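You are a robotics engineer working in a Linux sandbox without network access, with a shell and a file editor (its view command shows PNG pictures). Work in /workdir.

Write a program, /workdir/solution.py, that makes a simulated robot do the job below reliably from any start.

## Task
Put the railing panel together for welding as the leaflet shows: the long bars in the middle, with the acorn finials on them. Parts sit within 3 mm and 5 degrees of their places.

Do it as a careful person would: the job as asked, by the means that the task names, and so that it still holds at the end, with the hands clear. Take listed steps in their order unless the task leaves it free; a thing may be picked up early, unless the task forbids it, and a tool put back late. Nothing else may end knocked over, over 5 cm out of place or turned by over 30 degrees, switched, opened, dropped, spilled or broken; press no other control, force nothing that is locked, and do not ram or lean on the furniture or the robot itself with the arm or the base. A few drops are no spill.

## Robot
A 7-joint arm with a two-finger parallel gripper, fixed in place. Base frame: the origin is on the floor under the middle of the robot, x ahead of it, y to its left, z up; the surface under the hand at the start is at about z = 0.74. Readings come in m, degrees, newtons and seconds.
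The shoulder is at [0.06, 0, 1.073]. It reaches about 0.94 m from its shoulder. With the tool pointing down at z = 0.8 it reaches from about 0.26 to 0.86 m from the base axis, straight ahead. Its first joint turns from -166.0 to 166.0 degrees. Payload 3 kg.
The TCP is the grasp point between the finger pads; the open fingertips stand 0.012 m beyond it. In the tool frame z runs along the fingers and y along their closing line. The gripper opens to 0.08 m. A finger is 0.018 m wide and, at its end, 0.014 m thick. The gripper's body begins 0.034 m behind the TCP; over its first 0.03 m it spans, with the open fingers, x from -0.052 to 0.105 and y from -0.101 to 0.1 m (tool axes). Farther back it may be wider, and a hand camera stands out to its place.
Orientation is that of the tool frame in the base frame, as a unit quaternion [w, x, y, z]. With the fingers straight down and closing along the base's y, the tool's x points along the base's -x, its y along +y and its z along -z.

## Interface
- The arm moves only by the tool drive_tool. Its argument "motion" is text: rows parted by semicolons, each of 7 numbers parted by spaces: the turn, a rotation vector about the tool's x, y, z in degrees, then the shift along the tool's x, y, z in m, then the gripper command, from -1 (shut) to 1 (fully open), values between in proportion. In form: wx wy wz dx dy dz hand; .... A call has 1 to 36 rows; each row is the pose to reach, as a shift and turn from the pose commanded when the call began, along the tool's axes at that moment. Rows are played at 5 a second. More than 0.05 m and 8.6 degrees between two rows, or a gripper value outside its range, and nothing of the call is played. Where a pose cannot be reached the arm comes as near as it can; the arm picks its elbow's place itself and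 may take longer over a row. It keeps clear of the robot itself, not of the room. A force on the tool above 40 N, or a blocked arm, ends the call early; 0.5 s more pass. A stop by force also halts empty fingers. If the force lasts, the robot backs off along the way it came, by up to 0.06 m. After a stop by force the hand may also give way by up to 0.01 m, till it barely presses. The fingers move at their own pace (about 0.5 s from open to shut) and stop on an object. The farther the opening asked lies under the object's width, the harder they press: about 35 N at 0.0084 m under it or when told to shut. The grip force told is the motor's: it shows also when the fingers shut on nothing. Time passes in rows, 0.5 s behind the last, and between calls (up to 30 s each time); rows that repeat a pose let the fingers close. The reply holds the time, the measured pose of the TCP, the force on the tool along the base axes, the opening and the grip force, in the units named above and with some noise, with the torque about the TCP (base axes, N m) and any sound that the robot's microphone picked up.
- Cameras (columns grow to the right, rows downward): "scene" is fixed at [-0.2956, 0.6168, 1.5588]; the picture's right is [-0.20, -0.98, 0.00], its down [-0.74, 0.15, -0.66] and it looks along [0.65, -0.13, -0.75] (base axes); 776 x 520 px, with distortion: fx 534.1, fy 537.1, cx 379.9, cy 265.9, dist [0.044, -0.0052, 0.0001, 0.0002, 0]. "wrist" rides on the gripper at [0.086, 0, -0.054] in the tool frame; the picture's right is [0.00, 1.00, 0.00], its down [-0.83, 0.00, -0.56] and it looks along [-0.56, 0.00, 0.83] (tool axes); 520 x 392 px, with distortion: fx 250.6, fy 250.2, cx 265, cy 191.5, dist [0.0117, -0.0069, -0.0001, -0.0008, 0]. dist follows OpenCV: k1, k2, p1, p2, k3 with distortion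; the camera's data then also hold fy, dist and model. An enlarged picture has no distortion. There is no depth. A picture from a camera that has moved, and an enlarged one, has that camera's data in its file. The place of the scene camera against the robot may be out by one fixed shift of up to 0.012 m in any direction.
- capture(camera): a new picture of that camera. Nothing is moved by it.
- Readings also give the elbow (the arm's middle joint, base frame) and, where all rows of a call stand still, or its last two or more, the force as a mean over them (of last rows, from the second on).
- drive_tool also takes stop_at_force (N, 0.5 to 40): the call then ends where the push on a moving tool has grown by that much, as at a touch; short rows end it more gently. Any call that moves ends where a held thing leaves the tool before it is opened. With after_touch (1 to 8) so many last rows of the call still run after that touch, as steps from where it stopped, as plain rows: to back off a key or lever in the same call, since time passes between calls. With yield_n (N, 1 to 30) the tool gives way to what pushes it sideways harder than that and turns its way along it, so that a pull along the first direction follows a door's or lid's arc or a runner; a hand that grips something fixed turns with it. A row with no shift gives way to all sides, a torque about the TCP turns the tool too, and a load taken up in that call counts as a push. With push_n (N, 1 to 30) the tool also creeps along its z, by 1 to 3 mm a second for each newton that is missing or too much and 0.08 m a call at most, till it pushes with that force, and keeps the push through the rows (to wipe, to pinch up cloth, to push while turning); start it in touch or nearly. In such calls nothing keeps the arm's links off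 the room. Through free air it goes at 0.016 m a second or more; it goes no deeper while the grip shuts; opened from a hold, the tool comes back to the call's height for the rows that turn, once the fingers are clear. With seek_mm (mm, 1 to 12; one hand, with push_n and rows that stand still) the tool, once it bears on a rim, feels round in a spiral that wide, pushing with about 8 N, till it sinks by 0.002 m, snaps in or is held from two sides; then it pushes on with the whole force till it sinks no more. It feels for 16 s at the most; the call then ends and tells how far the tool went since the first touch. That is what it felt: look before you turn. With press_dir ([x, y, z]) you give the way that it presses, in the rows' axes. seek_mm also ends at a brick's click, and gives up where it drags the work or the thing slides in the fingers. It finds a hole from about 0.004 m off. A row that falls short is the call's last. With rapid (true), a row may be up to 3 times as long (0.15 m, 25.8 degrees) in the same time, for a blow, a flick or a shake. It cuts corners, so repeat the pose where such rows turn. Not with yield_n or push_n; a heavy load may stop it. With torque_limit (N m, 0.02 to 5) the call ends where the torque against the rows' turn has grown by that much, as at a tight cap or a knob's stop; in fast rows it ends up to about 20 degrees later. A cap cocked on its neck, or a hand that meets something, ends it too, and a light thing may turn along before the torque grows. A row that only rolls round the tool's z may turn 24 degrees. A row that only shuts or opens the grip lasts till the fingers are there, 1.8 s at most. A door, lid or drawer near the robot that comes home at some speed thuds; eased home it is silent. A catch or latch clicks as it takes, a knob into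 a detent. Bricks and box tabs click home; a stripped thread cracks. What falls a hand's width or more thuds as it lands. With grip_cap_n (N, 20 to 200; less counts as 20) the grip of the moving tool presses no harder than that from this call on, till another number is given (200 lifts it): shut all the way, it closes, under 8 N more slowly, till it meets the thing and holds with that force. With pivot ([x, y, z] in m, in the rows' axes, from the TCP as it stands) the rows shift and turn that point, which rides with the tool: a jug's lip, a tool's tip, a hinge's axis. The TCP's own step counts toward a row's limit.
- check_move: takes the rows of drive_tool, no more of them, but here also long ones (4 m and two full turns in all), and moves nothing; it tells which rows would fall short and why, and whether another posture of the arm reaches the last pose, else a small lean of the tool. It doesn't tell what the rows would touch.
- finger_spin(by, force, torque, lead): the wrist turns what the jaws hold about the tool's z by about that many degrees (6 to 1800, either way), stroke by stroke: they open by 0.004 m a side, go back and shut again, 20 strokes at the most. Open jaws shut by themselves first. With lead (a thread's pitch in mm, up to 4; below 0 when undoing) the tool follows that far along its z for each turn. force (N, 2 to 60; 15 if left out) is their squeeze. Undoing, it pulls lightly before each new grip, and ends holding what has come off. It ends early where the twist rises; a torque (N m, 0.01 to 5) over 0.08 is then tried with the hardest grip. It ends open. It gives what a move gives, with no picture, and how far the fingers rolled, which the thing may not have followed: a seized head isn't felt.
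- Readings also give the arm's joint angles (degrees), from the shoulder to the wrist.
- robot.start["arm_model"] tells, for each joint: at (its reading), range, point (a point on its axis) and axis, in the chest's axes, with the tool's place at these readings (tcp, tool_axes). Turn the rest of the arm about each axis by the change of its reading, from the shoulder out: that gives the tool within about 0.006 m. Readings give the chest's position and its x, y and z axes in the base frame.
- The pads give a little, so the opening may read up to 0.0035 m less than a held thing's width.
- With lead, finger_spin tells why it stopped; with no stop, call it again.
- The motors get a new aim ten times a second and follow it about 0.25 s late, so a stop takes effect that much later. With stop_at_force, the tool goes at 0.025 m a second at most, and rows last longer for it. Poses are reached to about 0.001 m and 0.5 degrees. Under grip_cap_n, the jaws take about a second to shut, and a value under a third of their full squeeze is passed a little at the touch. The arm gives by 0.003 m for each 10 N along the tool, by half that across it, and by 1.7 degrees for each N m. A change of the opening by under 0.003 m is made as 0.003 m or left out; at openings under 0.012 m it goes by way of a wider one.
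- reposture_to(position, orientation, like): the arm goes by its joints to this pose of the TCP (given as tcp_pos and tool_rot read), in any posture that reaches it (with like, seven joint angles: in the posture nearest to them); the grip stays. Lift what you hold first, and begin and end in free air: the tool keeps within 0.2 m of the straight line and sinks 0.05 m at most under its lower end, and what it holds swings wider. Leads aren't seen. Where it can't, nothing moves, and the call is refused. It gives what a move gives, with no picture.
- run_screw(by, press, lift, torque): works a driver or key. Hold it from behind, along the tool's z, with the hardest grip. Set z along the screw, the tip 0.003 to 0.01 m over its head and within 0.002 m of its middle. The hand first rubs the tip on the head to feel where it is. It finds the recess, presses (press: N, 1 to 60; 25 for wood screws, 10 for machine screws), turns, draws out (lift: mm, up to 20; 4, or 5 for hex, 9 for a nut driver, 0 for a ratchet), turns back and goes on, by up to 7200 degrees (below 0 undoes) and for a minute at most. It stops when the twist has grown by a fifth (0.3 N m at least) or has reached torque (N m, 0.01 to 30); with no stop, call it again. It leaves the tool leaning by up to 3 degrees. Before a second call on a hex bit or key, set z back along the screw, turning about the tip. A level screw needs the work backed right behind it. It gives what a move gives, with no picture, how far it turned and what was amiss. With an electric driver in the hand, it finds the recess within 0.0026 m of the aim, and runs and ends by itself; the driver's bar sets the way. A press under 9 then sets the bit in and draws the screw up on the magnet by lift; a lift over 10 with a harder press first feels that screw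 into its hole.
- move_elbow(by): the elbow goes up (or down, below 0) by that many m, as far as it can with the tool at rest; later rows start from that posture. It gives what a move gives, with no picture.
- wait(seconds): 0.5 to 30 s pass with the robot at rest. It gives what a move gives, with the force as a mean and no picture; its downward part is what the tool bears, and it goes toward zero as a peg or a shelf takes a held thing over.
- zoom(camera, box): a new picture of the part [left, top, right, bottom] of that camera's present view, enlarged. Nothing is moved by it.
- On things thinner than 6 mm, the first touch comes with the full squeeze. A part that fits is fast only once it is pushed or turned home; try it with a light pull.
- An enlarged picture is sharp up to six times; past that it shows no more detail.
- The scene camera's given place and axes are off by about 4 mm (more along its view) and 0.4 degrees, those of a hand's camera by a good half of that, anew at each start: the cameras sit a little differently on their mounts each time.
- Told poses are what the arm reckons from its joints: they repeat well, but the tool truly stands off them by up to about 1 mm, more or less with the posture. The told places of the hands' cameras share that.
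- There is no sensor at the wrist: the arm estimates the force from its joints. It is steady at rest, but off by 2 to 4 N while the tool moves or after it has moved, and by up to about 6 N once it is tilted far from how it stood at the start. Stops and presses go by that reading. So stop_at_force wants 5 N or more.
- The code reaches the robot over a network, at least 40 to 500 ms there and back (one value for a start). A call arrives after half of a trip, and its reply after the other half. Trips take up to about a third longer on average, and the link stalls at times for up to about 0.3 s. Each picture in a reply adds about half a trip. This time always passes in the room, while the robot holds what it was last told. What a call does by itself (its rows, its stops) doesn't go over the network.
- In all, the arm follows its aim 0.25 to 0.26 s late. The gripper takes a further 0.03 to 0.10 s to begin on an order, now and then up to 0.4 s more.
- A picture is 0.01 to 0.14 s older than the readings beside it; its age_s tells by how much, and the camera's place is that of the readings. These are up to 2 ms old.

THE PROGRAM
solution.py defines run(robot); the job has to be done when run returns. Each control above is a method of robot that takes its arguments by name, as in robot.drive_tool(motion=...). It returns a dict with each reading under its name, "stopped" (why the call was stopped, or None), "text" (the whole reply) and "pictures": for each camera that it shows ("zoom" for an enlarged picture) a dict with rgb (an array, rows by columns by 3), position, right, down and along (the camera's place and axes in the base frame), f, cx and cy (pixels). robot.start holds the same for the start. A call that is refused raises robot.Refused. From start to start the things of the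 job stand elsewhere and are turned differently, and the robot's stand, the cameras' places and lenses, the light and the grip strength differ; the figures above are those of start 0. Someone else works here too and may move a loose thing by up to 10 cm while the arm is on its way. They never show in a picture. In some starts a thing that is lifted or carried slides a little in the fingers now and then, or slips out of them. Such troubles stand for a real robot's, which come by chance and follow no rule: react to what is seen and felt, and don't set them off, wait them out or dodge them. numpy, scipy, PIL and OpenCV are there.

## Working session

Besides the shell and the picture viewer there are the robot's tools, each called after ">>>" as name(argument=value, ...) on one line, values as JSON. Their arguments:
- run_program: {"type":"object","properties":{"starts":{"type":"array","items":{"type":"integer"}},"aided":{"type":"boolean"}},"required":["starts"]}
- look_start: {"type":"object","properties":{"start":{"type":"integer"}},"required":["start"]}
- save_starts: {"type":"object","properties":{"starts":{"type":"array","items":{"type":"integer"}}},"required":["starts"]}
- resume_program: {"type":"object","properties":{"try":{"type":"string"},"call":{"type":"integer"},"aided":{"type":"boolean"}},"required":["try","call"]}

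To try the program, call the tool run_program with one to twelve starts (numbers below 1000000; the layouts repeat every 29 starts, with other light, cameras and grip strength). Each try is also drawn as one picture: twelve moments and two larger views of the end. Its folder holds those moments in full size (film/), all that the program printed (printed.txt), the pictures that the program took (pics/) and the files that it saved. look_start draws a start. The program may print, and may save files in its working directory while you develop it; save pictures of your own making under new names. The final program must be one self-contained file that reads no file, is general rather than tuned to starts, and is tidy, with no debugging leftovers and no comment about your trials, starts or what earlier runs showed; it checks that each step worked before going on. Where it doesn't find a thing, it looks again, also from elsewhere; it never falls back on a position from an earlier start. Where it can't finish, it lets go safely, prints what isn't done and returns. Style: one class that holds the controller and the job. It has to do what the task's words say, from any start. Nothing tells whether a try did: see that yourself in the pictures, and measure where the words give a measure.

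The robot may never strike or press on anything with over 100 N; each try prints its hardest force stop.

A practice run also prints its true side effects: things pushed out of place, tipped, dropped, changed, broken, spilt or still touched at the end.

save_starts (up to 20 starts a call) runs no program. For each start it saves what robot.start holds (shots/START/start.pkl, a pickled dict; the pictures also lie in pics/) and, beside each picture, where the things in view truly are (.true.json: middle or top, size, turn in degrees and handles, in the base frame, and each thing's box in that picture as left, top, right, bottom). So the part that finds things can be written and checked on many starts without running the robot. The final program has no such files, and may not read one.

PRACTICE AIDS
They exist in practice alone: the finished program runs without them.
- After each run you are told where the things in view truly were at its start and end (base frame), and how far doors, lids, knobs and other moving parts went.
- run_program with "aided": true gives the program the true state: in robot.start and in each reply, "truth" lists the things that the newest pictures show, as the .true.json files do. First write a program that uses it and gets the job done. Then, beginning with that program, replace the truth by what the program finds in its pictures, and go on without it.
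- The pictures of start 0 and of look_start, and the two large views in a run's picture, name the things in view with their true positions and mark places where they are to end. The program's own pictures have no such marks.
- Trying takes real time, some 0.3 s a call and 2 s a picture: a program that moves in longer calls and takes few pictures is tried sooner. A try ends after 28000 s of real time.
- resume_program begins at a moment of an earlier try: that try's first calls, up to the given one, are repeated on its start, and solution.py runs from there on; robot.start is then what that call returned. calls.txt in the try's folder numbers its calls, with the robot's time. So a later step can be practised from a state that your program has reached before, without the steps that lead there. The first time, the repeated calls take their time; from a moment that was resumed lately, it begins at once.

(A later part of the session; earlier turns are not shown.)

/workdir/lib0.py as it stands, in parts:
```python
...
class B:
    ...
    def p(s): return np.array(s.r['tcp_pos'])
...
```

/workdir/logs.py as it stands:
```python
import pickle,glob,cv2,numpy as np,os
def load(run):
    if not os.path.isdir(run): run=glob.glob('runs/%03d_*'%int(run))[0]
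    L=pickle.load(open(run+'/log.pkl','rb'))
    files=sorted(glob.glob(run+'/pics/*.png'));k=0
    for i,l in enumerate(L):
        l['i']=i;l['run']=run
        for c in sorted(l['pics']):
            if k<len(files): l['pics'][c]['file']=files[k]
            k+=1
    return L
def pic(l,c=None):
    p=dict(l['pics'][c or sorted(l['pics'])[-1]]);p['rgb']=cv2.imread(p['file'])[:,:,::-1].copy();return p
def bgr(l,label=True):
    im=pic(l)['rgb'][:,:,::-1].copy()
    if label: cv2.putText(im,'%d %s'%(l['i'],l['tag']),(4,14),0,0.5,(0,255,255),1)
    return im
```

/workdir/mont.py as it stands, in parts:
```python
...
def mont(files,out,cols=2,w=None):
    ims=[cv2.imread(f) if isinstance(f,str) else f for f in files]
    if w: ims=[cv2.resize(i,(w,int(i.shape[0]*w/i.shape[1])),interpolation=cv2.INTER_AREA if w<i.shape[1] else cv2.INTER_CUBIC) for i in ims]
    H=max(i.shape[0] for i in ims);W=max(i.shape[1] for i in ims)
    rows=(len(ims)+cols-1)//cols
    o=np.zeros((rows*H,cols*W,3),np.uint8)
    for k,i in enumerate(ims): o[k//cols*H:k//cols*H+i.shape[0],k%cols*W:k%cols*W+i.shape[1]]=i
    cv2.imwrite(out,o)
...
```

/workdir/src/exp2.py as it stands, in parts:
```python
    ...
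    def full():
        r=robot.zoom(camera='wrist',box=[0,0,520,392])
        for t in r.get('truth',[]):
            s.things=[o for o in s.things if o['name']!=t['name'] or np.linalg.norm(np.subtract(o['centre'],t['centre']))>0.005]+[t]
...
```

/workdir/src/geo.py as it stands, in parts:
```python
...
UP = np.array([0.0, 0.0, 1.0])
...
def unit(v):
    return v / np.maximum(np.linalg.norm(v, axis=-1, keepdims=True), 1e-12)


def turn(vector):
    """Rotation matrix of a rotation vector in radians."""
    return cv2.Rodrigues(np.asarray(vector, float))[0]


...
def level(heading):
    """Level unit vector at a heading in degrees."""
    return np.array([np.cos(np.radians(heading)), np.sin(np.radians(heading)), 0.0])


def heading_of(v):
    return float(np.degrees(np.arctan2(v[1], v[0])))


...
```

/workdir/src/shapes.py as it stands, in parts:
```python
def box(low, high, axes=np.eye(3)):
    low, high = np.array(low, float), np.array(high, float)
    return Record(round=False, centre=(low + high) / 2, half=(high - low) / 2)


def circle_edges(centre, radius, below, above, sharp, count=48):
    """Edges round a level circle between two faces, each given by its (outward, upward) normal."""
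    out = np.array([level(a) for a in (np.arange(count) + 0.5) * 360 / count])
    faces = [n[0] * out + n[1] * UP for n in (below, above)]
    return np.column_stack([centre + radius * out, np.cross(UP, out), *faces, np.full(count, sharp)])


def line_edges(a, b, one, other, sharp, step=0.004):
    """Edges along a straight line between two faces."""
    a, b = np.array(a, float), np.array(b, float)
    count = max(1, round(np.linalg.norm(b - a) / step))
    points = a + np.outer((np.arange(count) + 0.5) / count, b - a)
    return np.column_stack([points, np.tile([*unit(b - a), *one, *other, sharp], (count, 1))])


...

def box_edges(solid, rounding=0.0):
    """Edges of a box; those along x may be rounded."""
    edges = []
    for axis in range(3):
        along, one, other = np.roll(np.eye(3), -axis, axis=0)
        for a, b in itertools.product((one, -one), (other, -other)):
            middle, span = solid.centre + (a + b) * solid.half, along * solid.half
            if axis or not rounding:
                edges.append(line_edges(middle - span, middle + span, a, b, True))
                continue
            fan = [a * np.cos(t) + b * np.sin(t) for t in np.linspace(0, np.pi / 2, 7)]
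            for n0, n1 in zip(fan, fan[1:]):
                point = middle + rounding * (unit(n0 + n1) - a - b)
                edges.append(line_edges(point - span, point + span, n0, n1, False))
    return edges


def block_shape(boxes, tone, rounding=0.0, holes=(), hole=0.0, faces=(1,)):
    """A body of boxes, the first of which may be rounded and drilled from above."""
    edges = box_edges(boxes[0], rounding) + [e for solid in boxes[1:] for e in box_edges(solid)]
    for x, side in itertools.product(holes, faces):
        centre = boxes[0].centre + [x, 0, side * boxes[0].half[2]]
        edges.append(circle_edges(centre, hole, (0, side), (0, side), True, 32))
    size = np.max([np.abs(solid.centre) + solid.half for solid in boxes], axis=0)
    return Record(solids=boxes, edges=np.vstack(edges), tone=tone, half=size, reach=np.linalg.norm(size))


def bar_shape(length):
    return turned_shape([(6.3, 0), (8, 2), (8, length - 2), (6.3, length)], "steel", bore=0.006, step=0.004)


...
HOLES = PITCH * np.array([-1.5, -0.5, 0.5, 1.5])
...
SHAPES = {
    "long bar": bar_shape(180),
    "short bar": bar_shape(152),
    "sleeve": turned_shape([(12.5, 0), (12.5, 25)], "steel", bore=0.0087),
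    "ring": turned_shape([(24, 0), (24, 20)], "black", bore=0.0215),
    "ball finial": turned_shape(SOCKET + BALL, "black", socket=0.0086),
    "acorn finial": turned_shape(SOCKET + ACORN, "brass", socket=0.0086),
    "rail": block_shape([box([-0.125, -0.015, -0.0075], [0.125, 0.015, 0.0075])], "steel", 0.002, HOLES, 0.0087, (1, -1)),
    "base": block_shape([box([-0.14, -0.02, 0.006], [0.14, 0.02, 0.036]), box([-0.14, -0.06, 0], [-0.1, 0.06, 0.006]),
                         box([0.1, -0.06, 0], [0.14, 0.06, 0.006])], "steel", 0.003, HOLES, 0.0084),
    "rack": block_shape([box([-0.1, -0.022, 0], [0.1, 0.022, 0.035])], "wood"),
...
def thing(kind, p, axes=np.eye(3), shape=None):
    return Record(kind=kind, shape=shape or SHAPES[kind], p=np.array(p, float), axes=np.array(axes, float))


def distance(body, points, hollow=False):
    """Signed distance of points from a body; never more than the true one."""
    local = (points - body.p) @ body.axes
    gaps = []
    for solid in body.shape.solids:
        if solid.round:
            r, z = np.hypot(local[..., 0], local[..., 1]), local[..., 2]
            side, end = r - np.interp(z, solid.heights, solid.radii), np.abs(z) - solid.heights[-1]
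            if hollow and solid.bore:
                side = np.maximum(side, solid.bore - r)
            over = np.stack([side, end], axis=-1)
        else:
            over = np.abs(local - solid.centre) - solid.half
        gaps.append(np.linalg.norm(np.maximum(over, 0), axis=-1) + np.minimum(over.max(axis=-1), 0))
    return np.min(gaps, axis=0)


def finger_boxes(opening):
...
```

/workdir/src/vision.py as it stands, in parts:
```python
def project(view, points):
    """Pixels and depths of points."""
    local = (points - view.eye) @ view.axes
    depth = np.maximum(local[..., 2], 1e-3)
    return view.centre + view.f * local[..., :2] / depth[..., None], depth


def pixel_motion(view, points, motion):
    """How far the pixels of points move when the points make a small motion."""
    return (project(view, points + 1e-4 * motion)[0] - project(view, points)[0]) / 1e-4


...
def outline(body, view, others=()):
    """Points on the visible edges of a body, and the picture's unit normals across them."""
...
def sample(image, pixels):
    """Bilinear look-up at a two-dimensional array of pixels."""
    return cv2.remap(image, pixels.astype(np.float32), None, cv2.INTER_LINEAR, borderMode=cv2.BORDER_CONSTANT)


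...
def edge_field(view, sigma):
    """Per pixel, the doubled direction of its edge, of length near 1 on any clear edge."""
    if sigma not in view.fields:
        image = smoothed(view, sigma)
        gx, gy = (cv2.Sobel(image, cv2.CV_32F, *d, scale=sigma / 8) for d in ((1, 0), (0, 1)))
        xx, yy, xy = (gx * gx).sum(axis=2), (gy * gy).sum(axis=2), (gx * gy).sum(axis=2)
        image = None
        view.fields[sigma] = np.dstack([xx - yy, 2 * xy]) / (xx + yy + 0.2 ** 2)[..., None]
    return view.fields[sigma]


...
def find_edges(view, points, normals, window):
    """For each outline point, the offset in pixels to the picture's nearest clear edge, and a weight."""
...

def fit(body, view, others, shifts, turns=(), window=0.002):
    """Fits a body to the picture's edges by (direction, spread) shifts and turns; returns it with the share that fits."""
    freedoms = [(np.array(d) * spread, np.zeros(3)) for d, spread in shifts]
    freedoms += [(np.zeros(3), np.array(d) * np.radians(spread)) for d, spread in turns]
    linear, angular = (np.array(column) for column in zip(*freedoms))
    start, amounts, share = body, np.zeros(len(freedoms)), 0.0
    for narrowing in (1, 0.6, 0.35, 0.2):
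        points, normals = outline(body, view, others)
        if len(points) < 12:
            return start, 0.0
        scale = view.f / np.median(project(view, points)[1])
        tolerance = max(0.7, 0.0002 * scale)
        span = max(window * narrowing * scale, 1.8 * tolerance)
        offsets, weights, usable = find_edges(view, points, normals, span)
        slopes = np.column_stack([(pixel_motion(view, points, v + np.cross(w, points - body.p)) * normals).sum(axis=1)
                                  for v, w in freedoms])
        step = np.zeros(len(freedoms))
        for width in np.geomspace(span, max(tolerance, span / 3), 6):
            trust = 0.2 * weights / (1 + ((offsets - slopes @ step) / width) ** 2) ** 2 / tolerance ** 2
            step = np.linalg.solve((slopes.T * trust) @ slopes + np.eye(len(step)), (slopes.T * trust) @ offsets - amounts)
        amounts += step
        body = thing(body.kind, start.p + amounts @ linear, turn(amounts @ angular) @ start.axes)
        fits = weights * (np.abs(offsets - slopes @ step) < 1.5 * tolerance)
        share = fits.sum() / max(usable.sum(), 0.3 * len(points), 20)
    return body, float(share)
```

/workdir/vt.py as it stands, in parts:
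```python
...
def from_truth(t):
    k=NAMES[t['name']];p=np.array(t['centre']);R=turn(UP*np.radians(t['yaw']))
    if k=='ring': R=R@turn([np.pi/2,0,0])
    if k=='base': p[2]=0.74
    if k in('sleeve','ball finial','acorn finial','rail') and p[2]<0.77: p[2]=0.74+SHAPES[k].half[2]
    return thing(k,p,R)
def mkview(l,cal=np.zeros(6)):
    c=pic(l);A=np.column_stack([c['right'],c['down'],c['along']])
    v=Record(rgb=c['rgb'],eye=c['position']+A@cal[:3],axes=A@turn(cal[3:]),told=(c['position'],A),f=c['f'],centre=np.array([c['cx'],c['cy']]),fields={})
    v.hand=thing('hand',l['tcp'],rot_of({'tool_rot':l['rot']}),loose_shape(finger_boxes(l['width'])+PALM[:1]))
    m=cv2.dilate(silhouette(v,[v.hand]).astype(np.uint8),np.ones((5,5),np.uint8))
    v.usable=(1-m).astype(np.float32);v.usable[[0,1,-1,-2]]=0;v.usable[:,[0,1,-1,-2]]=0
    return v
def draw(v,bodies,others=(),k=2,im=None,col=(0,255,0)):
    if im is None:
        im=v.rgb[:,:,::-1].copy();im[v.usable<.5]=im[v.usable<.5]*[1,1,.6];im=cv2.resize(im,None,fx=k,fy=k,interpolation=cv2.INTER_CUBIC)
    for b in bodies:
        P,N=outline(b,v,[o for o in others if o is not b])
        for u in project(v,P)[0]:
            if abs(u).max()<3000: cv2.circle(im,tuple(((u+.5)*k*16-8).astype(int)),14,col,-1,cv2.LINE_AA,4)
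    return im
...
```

View /workdir/v/a.png

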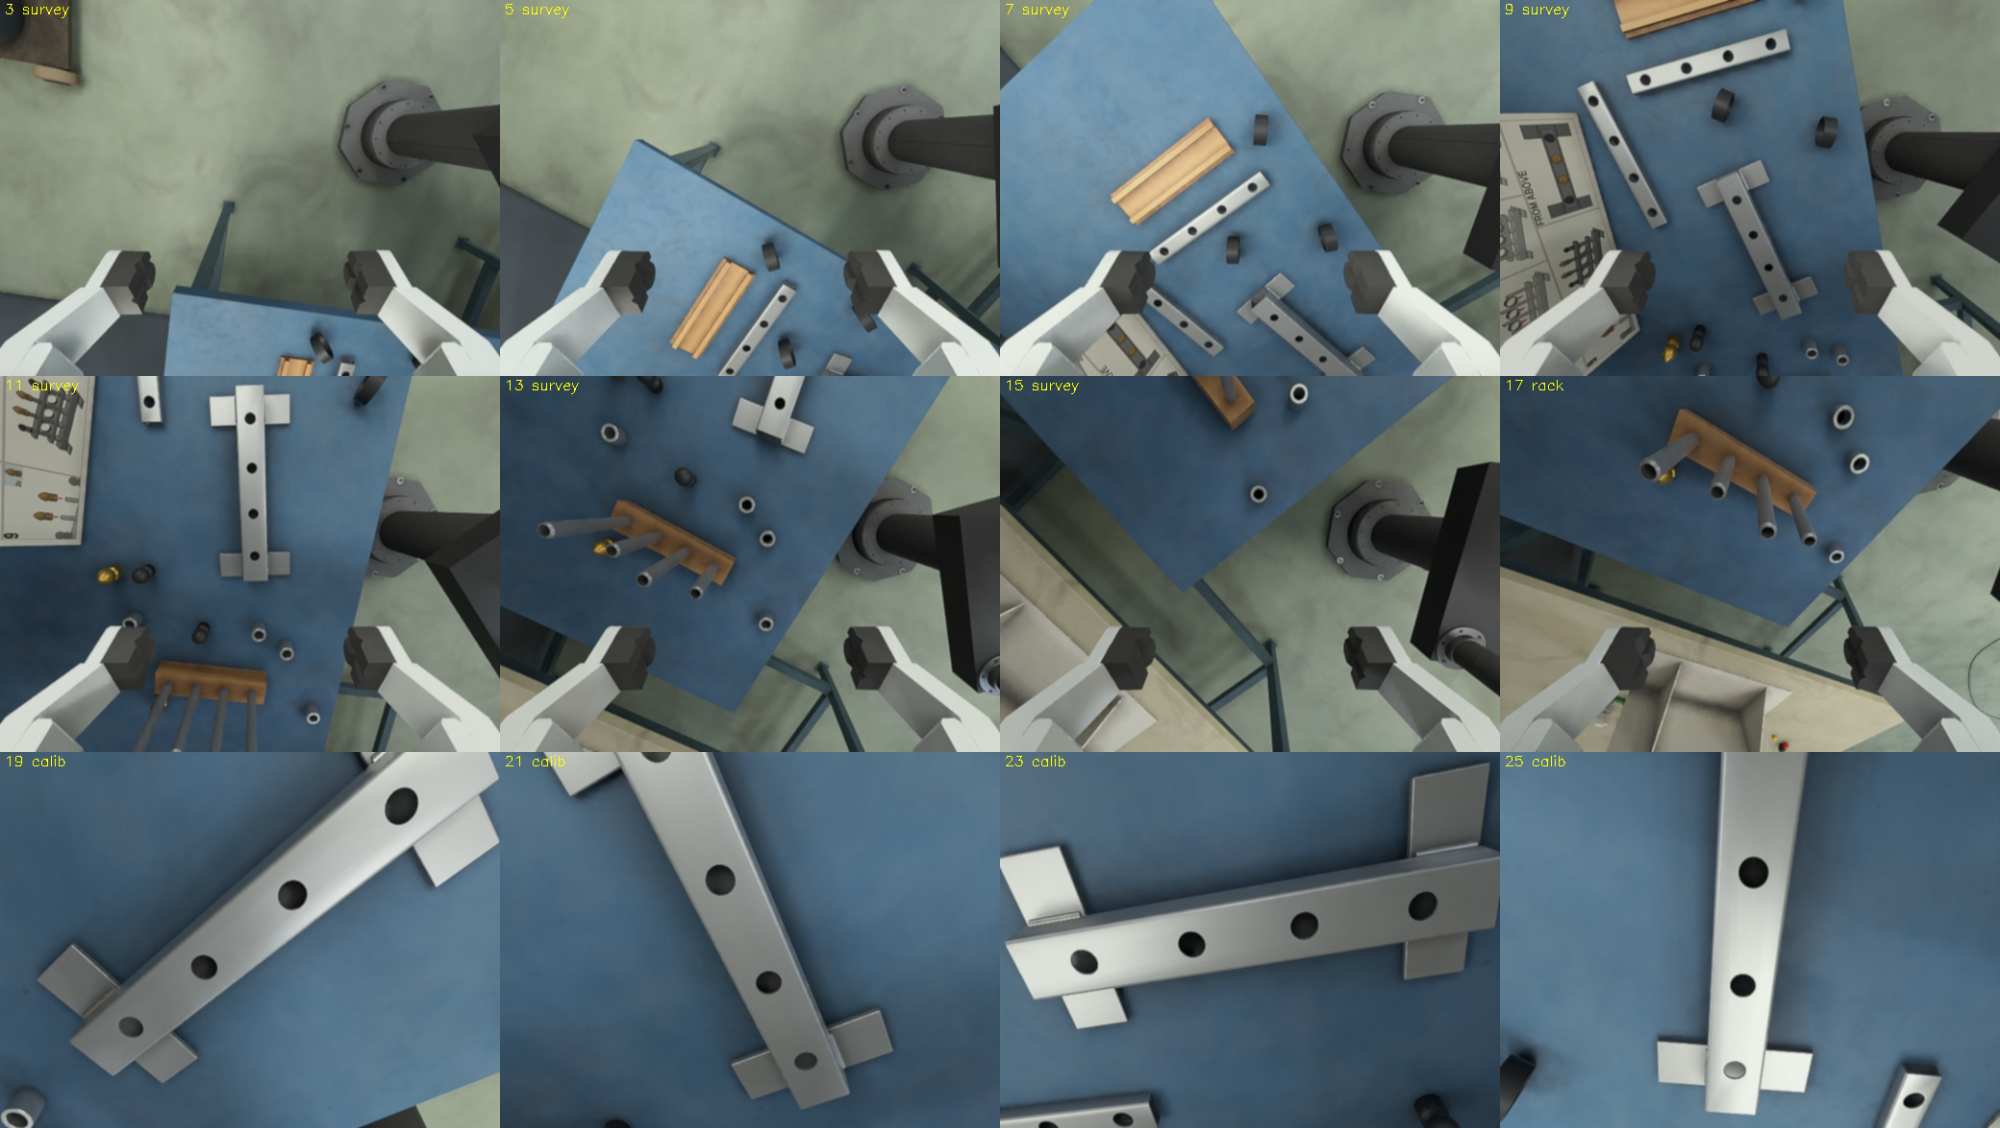

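```bash
cd /workdir && python - <<'E'
import pickle,numpy as np
for i in range(15):
    s=pickle.load(open(f'shots/{i}/start.pkl','rb'))
    if i==0: print(s.keys())
    print(i,s['tcp_pos'],s['tool_rot'],s.get('chest position'),np.round(s['pictures']['scene']['position'],2),np.round(s['pictures']['scene']['along'],2),s['joint angles'])
E
python - <<'E'
import re
s=open('/workdir/src/vision.py').read()
s=s.replace("        image = None\n","")
i=s.index('def fit(body')
s=s[:i]+'''def edge_rows(body, view, others, window, motions):
    """Matches a body's outline to a picture: how each match answers to the motions, its offset and its weight.

    Offsets are in units of an edge's usual error. A motion is a shift, a turn and the point that it turns about."""
    points, normals = outline(body, view, others)
    if len(points) < 12:
        return Record(slopes=np.zeros((0, len(motions))), offsets=np.zeros(0), weights=np.zeros(0), spans=np.zeros(0), due=0)
    scale = view.f / np.median(project(view, points)[1])
    tolerance = max(0.7, 0.0002 * scale)
    span = max(window * scale, 1.8 * tolerance)
    offsets, weights, usable = find_edges(view, points, normals, span)
    slopes = [(pixel_motion(view, points, v + np.cross(w, points - about)) * normals).sum(axis=1) for v, w, about in motions]
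    return Record(slopes=np.column_stack(slopes) / tolerance, offsets=offsets / tolerance, weights=weights,
                  spans=np.full(len(points), span / tolerance), due=max(usable.sum(), 0.3 * len(points)))


def robust_step(rows, amounts):
    """The step that best meets the matches, where each amount is expected within 1 of zero; and the share that it meets."""
    slopes, offsets, weights, spans = (np.concatenate([getattr(r, name) for r in rows]) for name in ("slopes", "offsets", "weights", "spans"))
    step = np.zeros(len(amounts))
    for narrowing in np.geomspace(1, 1 / 3, 6):
        trust = 0.2 * weights / (1 + ((offsets - slopes @ step) / np.maximum(spans * narrowing, 1)) ** 2) ** 2
        step = np.linalg.solve((slopes.T * trust) @ slopes + np.eye(len(step)), (slopes.T * trust) @ offsets - amounts)
    met = weights * (np.abs(offsets - slopes @ step) < 1.5)
    return step, float(met.sum() / max(sum(r.due for r in rows), 20))


def freedoms(shifts, turns):
    """Shift and turn vectors of (direction, spread) pairs; turns spread in degrees."""
    linear = [np.multiply(d, spread) for d, spread in shifts] + [np.zeros(3)] * len(turns)
    angular = [np.zeros(3)] * len(shifts) + [np.multiply(d, np.radians(spread)) for d, spread in turns]
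    return np.array(linear), np.array(angular)


def fit(body, views, others, shifts, turns=(), window=0.002):
    """Fits a body to the edges in pictures by the given shifts and turns; returns it with the share of it that fits."""
    linear, angular = freedoms(shifts, turns)
    start, amounts = body, np.zeros(len(linear))
    for narrowing in (1, 0.6, 0.35, 0.2):
        motions = [(v, w, body.p) for v, w in zip(linear, angular)]
        step, share = robust_step([edge_rows(body, view, others, window * narrowing, motions) for view in views], amounts)
        amounts += step
        body = thing(body.kind, start.p + amounts @ linear, turn(amounts @ angular) @ start.axes, start.shape)
    return body, share


def mount_view(view, mount):
    """Sets a view's camera from its told place and the error of its mounting: a shift and a turn in camera axes."""
    eye, axes = view.told
    view.eye, view.axes = eye + axes @ mount[:3], axes @ turn(mount[3:])


def calibrate(base, views):
    """Finds the camera's mounting error and the base's pose together from views in different attitudes."""
    linear, angular = freedoms([(level(0), 0.01), (level(90), 0.01), (UP, 0.0005)], [(UP, 3)])
    spread = np.array([0.002, 0.002, 0.003, 0.005, 0.005, 0.005])
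    start, amounts = base, np.zeros(10 + 3 * len(views))
    for window in (0.005, 0.004, 0.003, 0.002, 0.001, 0.0006, 0.0004):
        rows = []
        for k, view in enumerate(views):
            mount_view(view, amounts[4:10] * spread)
            sway = np.kron(np.eye(len(views))[:, k:k + 1], 0.0004 * np.eye(3))
            view.eye = view.eye + amounts[10:] @ sway
            motions = [(v, w, base.p) for v, w in zip(linear, angular)]
            motions += [(-view.axes @ m[:3], -view.axes @ m[3:], view.eye) for m in np.diag(spread)]
            motions += [(-v, np.zeros(3), base.p) for v in sway]
            rows.append(edge_rows(base, view, (), window, motions))
        step, share = robust_step(rows, amounts)
        amounts += step
        base = thing("base", start.p + amounts[:4] @ linear, turn(amounts[:4] @ angular) @ start.axes)
    return amounts[4:10] * spread, base, share
'''
open('/workdir/src/vision.py','w').write(s)
E
cat > t2.py <<'E'
exec(open('vt.py').read())
import time,pickle
np.set_printoptions(precision=2,suppress=True,linewidth=160)
cal={}
for st in (0,1,3,6,7,9,10,13):
    L=load(f'runs/007_start{st}')
    b=[from_truth(t) for t in L[0]['reply']['truth'] if 'base' in t['name']][0]
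    V=[mkview(l) for l in L if l['tag']=='calib' and l['pics']]
    t=time.time();m,b2,sh=calibrate(b,V);cal[st]=(m,b2.p,b2.axes)
    print(st,m[:3]*1e3,np.degrees(m[3:]),(b2.p-b.p)*1e3,round(heading_of(b2.axes[:,0])-heading_of(b.axes[:,0]),2),round(sh,2),round(time.time()-t,1), [((v.eye-v.told[0]-v.told[1]@m[:3])*1e3).round(1).tolist() for v in V[:3]])
    if st==0: mont([draw(v,[b2]) for v in V[:4]],'v/a.png',2)
pickle.dump(cal,open('cal.pkl','wb'))
E
python t2.py
```

```text
dict_keys(['stopped', 'text', 'time_s', 'tcp_pos', 'tool_rot', 'ft_force', 'torque', 'width', 'finger_force', 'joint angles', 'elbow', 'chest position', 'chest axes', 'pictures', 'arm_model'])
0 [0.3793, 0.3026, 1.0523] [0.0, 0.0, 1.0, 0.0] [-0.0, -0.0001, 1.073] [-0.3   0.62  1.56] [ 0.65 -0.13 -0.75] [43.4, -17.3, 0.0, 140.3, 0.0, 57.0, 43.4]
1 [0.128, 0.4874, 1.039] [0.0, 0.0, 1.0, 0.0] [-0.0001, 0.0001, 1.0731] [ 0.9  -0.45  1.85] [-0.33  0.6  -0.73] [76.9, -7.4, 5.1, 132.1, 0.8, 55.2, 81.4]
2 [0.4744, 0.1964, 1.0779] [-0.001, 0.0, 1.0, 0.001] [-0.0, 0.0001, 1.0728] [-0.15  0.52  1.44] [ 0.69 -0.2  -0.69] [24.1, -15.5, 1.2, 134.5, 0.5, 61.0, 25.0]
3 [0.5508, -0.0202, 1.0324] [0.0, -0.001, 1.0, 0.0] [-0.0001, 0.0001, 1.073] [-0.19  0.68  1.39] [ 0.73 -0.28 -0.63] [2.0, -7.0, -4.3, 132.7, -0.7, 54.3, -1.9]
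4 [0.3115, 0.4652, 1.0869] [0.0, -0.001, 1.0, 0.0] [-0.0, -0.0, 1.0729] [-0.39  0.43  1.38] [ 0.82 -0.01 -0.58] [59.7, -3.9, 1.9, 120.7, 0.1, 63.1, 61.4]
5 [0.1344, 0.5235, 1.0526] [0.0, 0.0, 1.0, 0.001] [-0.0001, -0.0001, 1.0732] [ 0.49 -0.39  1.39] [-0.08  0.81 -0.58] [80.1, -2.1, 1.8, 124.0, 0.1, 58.1, 81.8]
6 [0.24, 0.4821, 1.0044] [0.001, -0.001, 1.0, 0.0] [0.0, -0.0, 1.0729] [ 0.56 -0.49  1.48] [-0.12  0.79 -0.6 ] [69.2, -1.0, 0.3, 130.3, -0.1, 50.7, 69.5]
7 [0.1631, 0.415, 0.9942] [0.0, 0.0, 1.0, 0.0] [0.0, -0.0002, 1.0732] [ 0.74 -0.58  1.96] [-0.17  0.59 -0.79] [76.0, -14.5, 0.0, 147.0, 0.1, 47.6, 76.0]
8 [0.2554, 0.312, 0.9995] [0.0, 0.0, 1.0, 0.0] [-0.0, 0.0001, 1.073] [-0.01  0.57  1.65] [ 0.54 -0.14 -0.83] [57.2, -26.2, 0.7, 156.7, 0.4, 49.5, 57.6]
9 [0.3948, -0.1609, 1.0173] [0.0, 0.001, 1.0, 0.0] [-0.0, -0.0001, 1.0731] [0.21 0.63 1.41] [ 0.3  -0.73 -0.62] [-12.8, -28.0, -13.0, 154.6, -7.6, 53.0, -19.6]
10 [0.5395, 0.0489, 1.0271] [0.0, -0.002, 1.0, -0.001] [0.0, -0.0, 1.073] [-0.34  0.5   1.48] [ 0.7  -0.01 -0.71] [5.5, -8.1, 0.3, 134.8, 0.0, 53.3, 5.7]
11 [0.3595, -0.1935, 1.0277] [0.0, 0.0, 1.0, 0.0] [-0.0001, 0.0001, 1.0727] [0.13 0.62 1.41] [ 0.45 -0.66 -0.6 ] [-22.0, -31.9, -10.8, 156.0, -6.9, 55.6, -27.3]
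12 [0.3984, 0.0623, 1.0434] [0.0, 0.0, 1.0, 0.0] [-0.0, -0.0, 1.073] [-0.47  0.39  1.92] [ 0.65  0.   -0.76] [13.7, -35.4, -3.2, 156.5, -2.1, 58.8, 12.1]
13 [0.3353, -0.3505, 1.0689] [0.0, 0.0, 1.0, 0.0] [-0.0001, -0.0001, 1.0731] [0.55 0.42 1.55] [-0.14 -0.68 -0.72] [6.3, -29.7, -53.1, 136.5, -25.9, 64.9, -31.2]
14 [0.4237, -0.0358, 1.0063] [0.0, 0.0, 1.0, 0.0] [-0.0002, -0.0, 1.0731] [0.21 0.72 1.4 ] [ 0.27 -0.7  -0.66] [-4.0, -27.5, -1.6, 156.6, -0.9, 50.9, -4.9]
0 [2.08 2.04 3.8 ] [-0.11  0.01  0.08] [-0.01 -0.06 -0.1 ] 0.04 0.62 1.3 [[-0.1, -0.1, 0.0], [-0.1, 0.1, -0.1], [-0.0, 0.1, -0.1]]
1 [2.24 0.44 3.89] [-0.07  0.   -0.23] [ 0.   -1.13 -0.09] 0.19 0.63 1.1 [[0.1, -0.2, 0.1], [-0.0, 0.0, 0.0], [-0.0, 0.1, -0.0]]
3 [ 0.49 -1.13 -0.61] [ 0.1   0.17 -0.1 ] [ 0.7   0.14 -0.09] 0.3 0.71 1.2 [[0.1, -0.1, 0.0], [0.1, 0.1, -0.1], [0.2, 0.0, 0.1]]
6 [ 1.44  1.12 -1.72] [ 0.01  0.07 -0.04] [ 0.66 -1.7  -0.05] -0.07 0.64 1.2 [[-0.2, -0.0, 0.0], [0.0, 0.0, 0.0], [0.1, -0.1, -0.0]]
7 [3.66 1.31 2.66] [0.01 0.1  0.06] [-0.63  0.26 -0.16] -0.25 0.59 1.2 [[0.2, -0.0, -0.1], [-0.2, -0.0, 0.1], [0.2, -0.0, -0.1]]
9 [ 1.3  -1.66 -1.31] [-0.03 -0.1   0.  ] [-1.32 -0.75 -0.19] -0.2 0.68 1.2 [[-0.0, -0.0, -0.0], [-0.0, 0.1, 0.1], [0.0, -0.1, 0.1]]
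10 [-0.18 -0.55 -0.67] [-0.11  0.06  0.02] [ 0.32  0.99 -0.1 ] -0.1 0.78 1.2 [[0.0, 0.2, -0.0], [-0.0, 0.1, -0.0], [-0.0, -0.1, 0.2]]
13 [ 0.42 -0.57 -1.47] [ 0.07 -0.25 -0.02] [-0.98  0.07 -0.16] 0.49 0.75 1.1 [[-0.2, 0.1, 0.1], [0.0, -0.3, -0.0], [0.1, -0.1, -0.0]]
```

View /workdir/v/a.png

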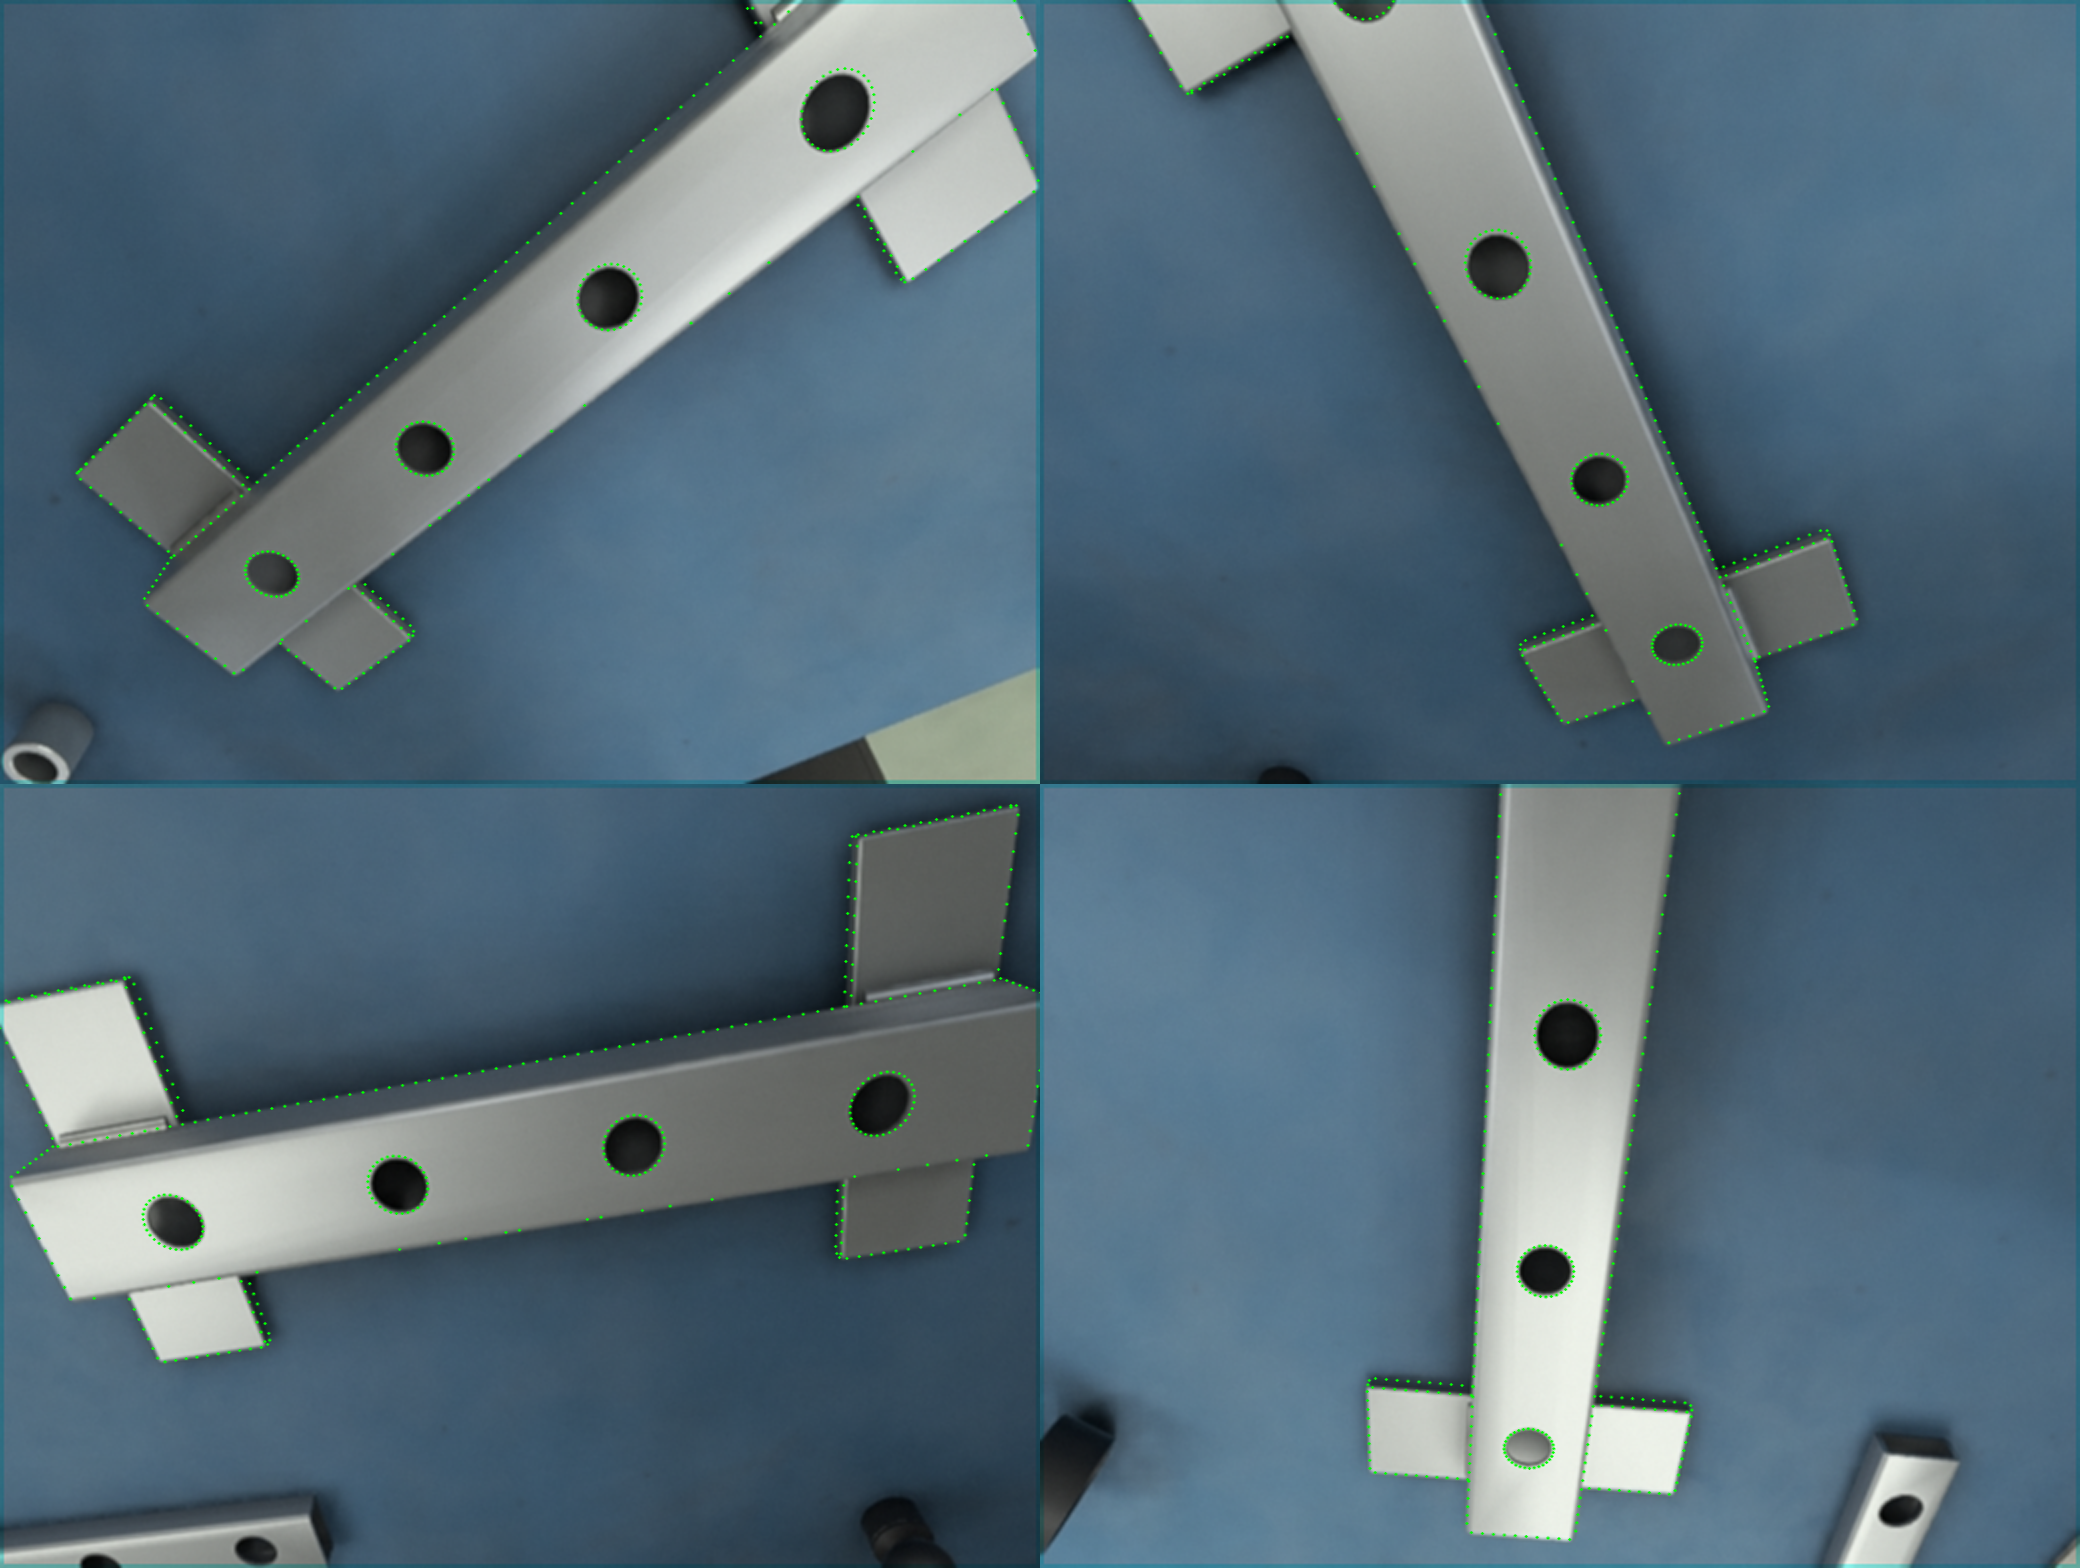

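```bash
cd /workdir && python - <<'E'
s=open('/workdir/src/shapes.py').read()
s=s.replace('''def box(low, high, axes=np.eye(3)):
    low, high = np.array(low, float), np.array(high, float)
    return Record(round=False, centre=(low + high) / 2, half=(high - low) / 2)''','''def box(low, high, rounding=0.0):
    """A box, whose edges along x may be rounded."""
    low, high = np.array(low, float), np.array(high, float)
    return Record(round=False, centre=(low + high) / 2, half=(high - low) / 2, rounding=rounding)''')
s=s.replace('''def box_edges(solid, rounding=0.0):
    """Edges of a box; those along x may be rounded."""
    edges = []''','''def box_edges(solid):
    edges, rounding = [], solid.rounding''')
s=s.replace('''def block_shape(boxes, tone, rounding=0.0, holes=(), hole=0.0, faces=(1,)):
    """A body of boxes, the first of which may be rounded and drilled from above."""
    edges = box_edges(boxes[0], rounding) + [e for solid in boxes[1:] for e in box_edges(solid)]''','''def block_shape(boxes, tone, holes=(), hole=0.0, faces=(1,)):
    """A body of boxes, the first of which may be drilled."""
    edges = [edge for solid in boxes for edge in box_edges(solid)]''')
s=s.replace('''[0.125, 0.015, 0.0075])], "steel", 0.002, HOLES''','''[0.125, 0.015, 0.0075], 0.002)], "steel", HOLES''')
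s=s.replace('''[0.14, 0.02, 0.036]), box''','''[0.14, 0.02, 0.036], 0.003), box''').replace('''"steel", 0.003, HOLES, 0.0084''','''"steel", HOLES, 0.0084''')
s=s.replace('''            over = np.abs(local - solid.centre) - solid.half
''','''            over = np.abs(local - solid.centre) - solid.half
            corner = over[..., 1:] + solid.rounding
            side = np.linalg.norm(np.maximum(corner, 0), axis=-1) + np.minimum(corner.max(axis=-1), 0) - solid.rounding
            over = np.stack([side, over[..., 0]], axis=-1)
''')
open('/workdir/src/shapes.py','w').write(s)
E
cat > t3.py <<'E'
exec(open('vt.py').read())
import time,pickle
np.set_printoptions(precision=2,suppress=True,linewidth=160)
data=[]
for st in (0,3,6,9,10,13):
    L=load(f'runs/007_start{st}')
    b=[from_truth(t) for t in L[0]['reply']['truth'] if 'base' in t['name']][0]
    V=[mkview(l) for l in L if l['tag']=='calib' and l['pics']]
    m,b2,sh=calibrate(b,V)
    out=[]
    for x in HOLES:
        sp=Record(solids=SHAPES['base'].solids,edges=circle_edges(np.array([x,0,.036]),.0082,(0,1),(0,1),True,64),reach=.16)
        h,s=fit(thing('h',b2.p,b2.axes,sp),V,(),[(b2.axes[:,0],.002),(b2.axes[:,1],.002),(UP,.002)],window=.0015)
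        out.append((h.p-b2.p)@b2.axes*1e3+[x*1e3,0,0])
        r=[]
        for v in V:
            P,N=outline(h,v)
            if len(P)<10: continue
            o,w,u=find_edges(v,P,N,3);k=(pixel_motion(v,P,unit(P-h.p-h.axes@[x,0,.036]))*N).sum(1)
            r+=list((o/k)[w>.5])
        out[-1]=np.append(out[-1],8.2+np.median(r)*1e3)
    print(st,round(sh,2),np.array(out).ravel())
    def edge(a,bb,n,d):
        sp=Record(solids=SHAPES['base'].solids,edges=line_edges(a,bb,UP,n,True,.001),reach=.16)
        h,s=fit(thing('h',b2.p,b2.axes,sp),V,(),[(b2.axes@n,.002),(UP,.002)],window=.002)
        return ((h.p-b2.p)@b2.axes*1e3)[[d,2]]*[n[d],1]
    print('  ends',[edge([s*.14,-.015,.036],[s*.14,.015,.036],np.array([s,0,0]),0) for s in(-1,1)],'feet',[edge([s*.105,t*.06,.006],[s*.135,t*.06,.006],np.array([0,t,0]),1) for s in(-1,1) for t in(-1,1)])
E
python t3.py
```

```text
0 0.64 [-99.2    0.38   0.27   7.87 -32.84  -0.09  -1.8    7.76  33.39   0.    -1.73   7.73 100.1   -0.17  -1.35   7.81]
  ends [array([-0.14,  0.59]), array([0.22, 0.83])] feet [array([-0.49,  0.  ]), array([-0.11,  0.13]), array([-0.05,  0.03]), array([ 0.03, -0.12])]
3 0.73 [-99.93   0.03  -0.53   7.75 -33.21  -0.16  -2.39   7.84  33.22  -0.1   -1.98   7.87  99.42  -0.04  -0.68   7.98]
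  ends [array([0.25, 0.12]), array([-0.1 ,  0.45])] feet [array([ 0.2 , -0.02]), array([-0.01, -0.14]), array([ 0.04, -0.68]), array([-0.15,  0.02])]
6 0.67 [-99.36   0.08  -0.55   7.9  -33.    -0.09  -2.29   7.67  33.29  -0.41  -2.66   7.68 100.05  -0.25  -0.21   7.64]
  ends [array([0.  , 0.58]), array([0.3 , 0.22])] feet [array([-0.09, -0.02]), array([ 0.09, -0.32]), array([-0.  , -0.11]), array([0.03, 0.14])]
9 0.71 [-99.88   0.08  -1.14   7.72 -33.23  -0.02  -1.54   7.79  32.91   0.04  -1.62   7.82  99.24  -0.08  -0.44   7.9 ]
  ends [array([0.27, 0.35]), array([-0.09,  0.5 ])] feet [array([-0.11, -0.27]), array([-0.07, -0.16]), array([-0.25,  0.31]), array([-0.21,  0.32])]
10 0.79 [-99.55  -0.05  -0.56   7.93 -33.17   0.05  -1.55   7.94  33.17   0.02  -1.36   7.97  99.35  -0.05  -0.26   8.  ]
  ends [array([0.11, 0.45]), array([0.17, 0.38])] feet [array([-0.03, -0.26]), array([ 0.04, -0.42]), array([-0.22,  0.13]), array([-0.28,  0.07])]
13 0.76 [-99.27   0.05  -0.14   8.04 -33.07   0.04  -1.17   7.94  33.15   0.05  -1.49   7.95  99.72  -0.04  -0.65   7.9 ]
  ends [array([0.23, 0.23]), array([0.26, 0.36])] feet [array([-0.31,  0.  ]), array([ 0.03, -0.21]), array([-0.17, -0.2 ]), array([-0.04, -0.03])]
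```

```bash
cd /workdir && python - <<'E'
s=open('/workdir/src/shapes.py').read()
s=s.replace('''def box(low, high, rounding=0.0):
    """A box, whose edges along x may be rounded."""
    low, high = np.array(low, float), np.array(high, float)
    return Record(round=False, centre=(low + high) / 2, half=(high - low) / 2, rounding=rounding)''','''def box(low, high, rounding=0.0, bore=0.0):
    """A box. Its edges along x may be rounded, and it may be drilled for the bars."""
    low, high = np.array(low, float), np.array(high, float)
    return Record(round=False, centre=(low + high) / 2, half=(high - low) / 2, rounding=rounding, bore=bore)''')
i=s.index('def block_shape');j=s.index('def bar_shape')
s=s[:i]+'''def block_shape(boxes, tone, wall=0.002):
    """A body of boxes, the first of which may be a drilled tube."""
    tube, edges = boxes[0], [edge for solid in boxes for edge in box_edges(solid)]
    for x in HOLES if tube.bore else ():
        centre = tube.centre + [x, 0, tube.half[2]]
        edges.append(circle_edges(centre, tube.bore, (0, 1), (-1, 0), False))
        edges.append(circle_edges(centre - wall * UP, tube.bore, (0, -1), (-1, 0), False))
    size = np.max([np.abs(solid.centre) + solid.half for solid in boxes], axis=0)
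    return Record(solids=boxes, edges=np.vstack(edges), tone=tone, half=size, reach=np.linalg.norm(size))


'''+s[j:]
s=s.replace('''0.0075], 0.002)], "steel", HOLES, 0.0087, (1, -1))''','''0.0075], 0.002, 0.0087)], "steel")''')
s=s.replace('''0.036], 0.003), box''','''0.036], 0.003, 0.0085), box''').replace('''"steel", HOLES, 0.0084''','''"steel"''')
s=s.replace('''            over = np.stack([side, over[..., 0]], axis=-1)
''','''            if hollow and solid.bore:
                side = np.maximum(side, solid.bore - np.hypot(np.abs(local[..., :1] - HOLES).min(axis=-1), local[..., 1]))
            over = np.stack([side, over[..., 0]], axis=-1)
''')
open('/workdir/src/shapes.py','w').write(s)
E
cat > t3.py <<'E'
exec(open('vt.py').read())
import time,pickle
np.set_printoptions(precision=2,suppress=True,linewidth=160)
Vs={}
for st in (0,3,6,9,10,13):
    L=load(f'runs/007_start{st}')
    b=[from_truth(t) for t in L[0]['reply']['truth'] if 'base' in t['name']][0]
    V=[mkview(l) for l in L if l['tag']=='calib' and l['pics']]
    Vs[st]=(calibrate(b,V)[1],V)
for pitch in (0.066,0.0663,0.0666):
  for r,wall in ((.0083,.002),(.0085,.002),(.0085,.003),(.0087,.003)):
    HOLES=pitch*np.array([-1.5,-.5,.5,1.5])
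    sol=SHAPES['base'].solids;sol[0].bore=r
    sp=block_shape(sol,'steel',wall);sp.edges=sp.edges[-384:];SHAPES['base']=sp
    res=[];zs=[]
    for st,(b,V) in Vs.items():
        m,b2,sh=calibrate(thing('base',b.p,b.axes),V)
        R=[edge_rows(b2,v,(),.0008,[(UP,UP,UP)]) for v in V]
        o=np.concatenate([q.offsets[q.weights>.5] for q in R]);res.append(np.mean(np.minimum(abs(o),1.5)));zs.append(b2.p[2]-b.p[2])
    print(pitch,r,wall,np.array(res),np.mean(res).round(3),np.array(zs)*1e3)
E
python t3.py
```

```text
0.066 0.0083 0.002 [0.86 0.75 0.88 0.72 0.5  0.58] 0.714 [0.34 0.18 0.05 0.03 0.21 0.17]
0.066 0.0085 0.002 [0.98 0.93 0.98 0.91 0.81 0.85] 0.909 [ 0.25  0.08  0.16 -0.07  0.07  0.06]
0.066 0.0085 0.003 [0.94 0.87 0.95 0.83 0.71 0.79] 0.847 [0.19 0.24 0.09 0.09 0.22 0.23]
0.066 0.0087 0.003 [1.01 0.97 1.01 0.94 0.89 0.92] 0.956 [0.19 0.16 0.01 0.02 0.13 0.11]
0.0663 0.0083 0.002 [0.81 0.7  0.84 0.67 0.43 0.52] 0.662 [ 0.29 -0.06 -0.02 -0.01 -0.04 -0.05]
0.0663 0.0085 0.002 [0.96 0.9  0.96 0.92 0.78 0.82] 0.89 [ 0.2  -0.13 -0.05 -0.09 -0.16 -0.08]
0.0663 0.0085 0.003 [0.91 0.84 0.92 0.81 0.66 0.74] 0.813 [ 0.38  0.03 -0.13 -0.15  0.03  0.03]
0.0663 0.0087 0.003 [1.   0.96 1.01 0.93 0.87 0.9 ] 0.946 [ 0.19  0.01  0.06 -0.23 -0.12 -0.05]
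0.0666 0.0083 0.002 [0.76 0.65 0.81 0.6  0.38 0.46] 0.611 [ 0.08 -0.29 -0.27 -0.24 -0.32 -0.32]
0.0666 0.0085 0.002 [0.94 0.88 0.94 0.87 0.73 0.79] 0.856 [ 0.06 -0.34 -0.27  0.01 -0.18 -0.19]
0.0666 0.0085 0.003 [0.87 0.8  0.91 0.77 0.6  0.7 ] 0.775 [ 0.27 -0.17 -0.1   0.03 -0.16 -0.15]
0.0666 0.0087 0.003 [0.99 0.95 0.99 0.95 0.85 0.88] 0.936 [ 0.21 -0.18 -0.07 -0.14 -0.35 -0.13]
```

```bash
cd /workdir && cat > t3.py <<'E'
exec(open('vt.py').read())
import time,pickle
np.set_printoptions(precision=2,suppress=True,linewidth=160)
import matplotlib
E
python - <<'E'
import os;os.chdir('/workdir')
exec(open('vt.py').read())
np.set_printoptions(precision=2,suppress=True,linewidth=200)
ims=[]
for st in (0,10):
    L=load(f'runs/007_start{st}')
    b=[from_truth(t) for t in L[0]['reply']['truth'] if 'base' in t['name']][0]
    V=[mkview(l) for l in L if l['tag']=='calib' and l['pics']]
    m,b,sh=calibrate(b,V)
    for v in V[:1]+V[4:5]:
      for x in HOLES[1:3]:
        c=b.p+b.axes@[x,0,.036];u=project(v,c)[0].astype(int)
        im=draw(v,[b],k=6);ims.append(im[(u[1]-30)*6:(u[1]+30)*6,(u[0]-30)*6:(u[0]+30)*6])
    v=V[4];c=b.p+b.axes@[HOLES[1],0,.036]
    ys=np.arange(.0055,.0112,.0004)
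    for sg in(1,-1):
      print(sample(v.rgb[:,:,1].astype(np.float32),project(v,c+sg*np.outer(ys,b.axes[:,1]))[0][None])[0].round(0))
    print(ys*1e3, v.f/project(v,c)[1]/1e3)
mont(ims,'v/a.png',4)
E
```

```text
[ 14.  13.  11.  12.  24.  57. 119. 175. 218. 215. 211. 209. 208. 208. 208.]
[ 18.  17.  16.  18.  28.  81. 137. 194. 218. 224. 223. 221. 221. 222. 222.]
[ 5.5  5.9  6.3  6.7  7.1  7.5  7.9  8.3  8.7  9.1  9.5  9.9 10.3 10.7 11.1] 1.7823820145231628
[ 20.  18.  17.  15.   6.  23.  66. 149. 180. 188. 176. 177. 178. 180. 181.]
[ 24.  23.  23.  22.  15.  22.  58. 137. 159. 160. 153. 154. 155. 154. 152.]
[ 5.5  5.9  6.3  6.7  7.1  7.5  7.9  8.3  8.7  9.1  9.5  9.9 10.3 10.7 11.1] 1.7732725981722735
```

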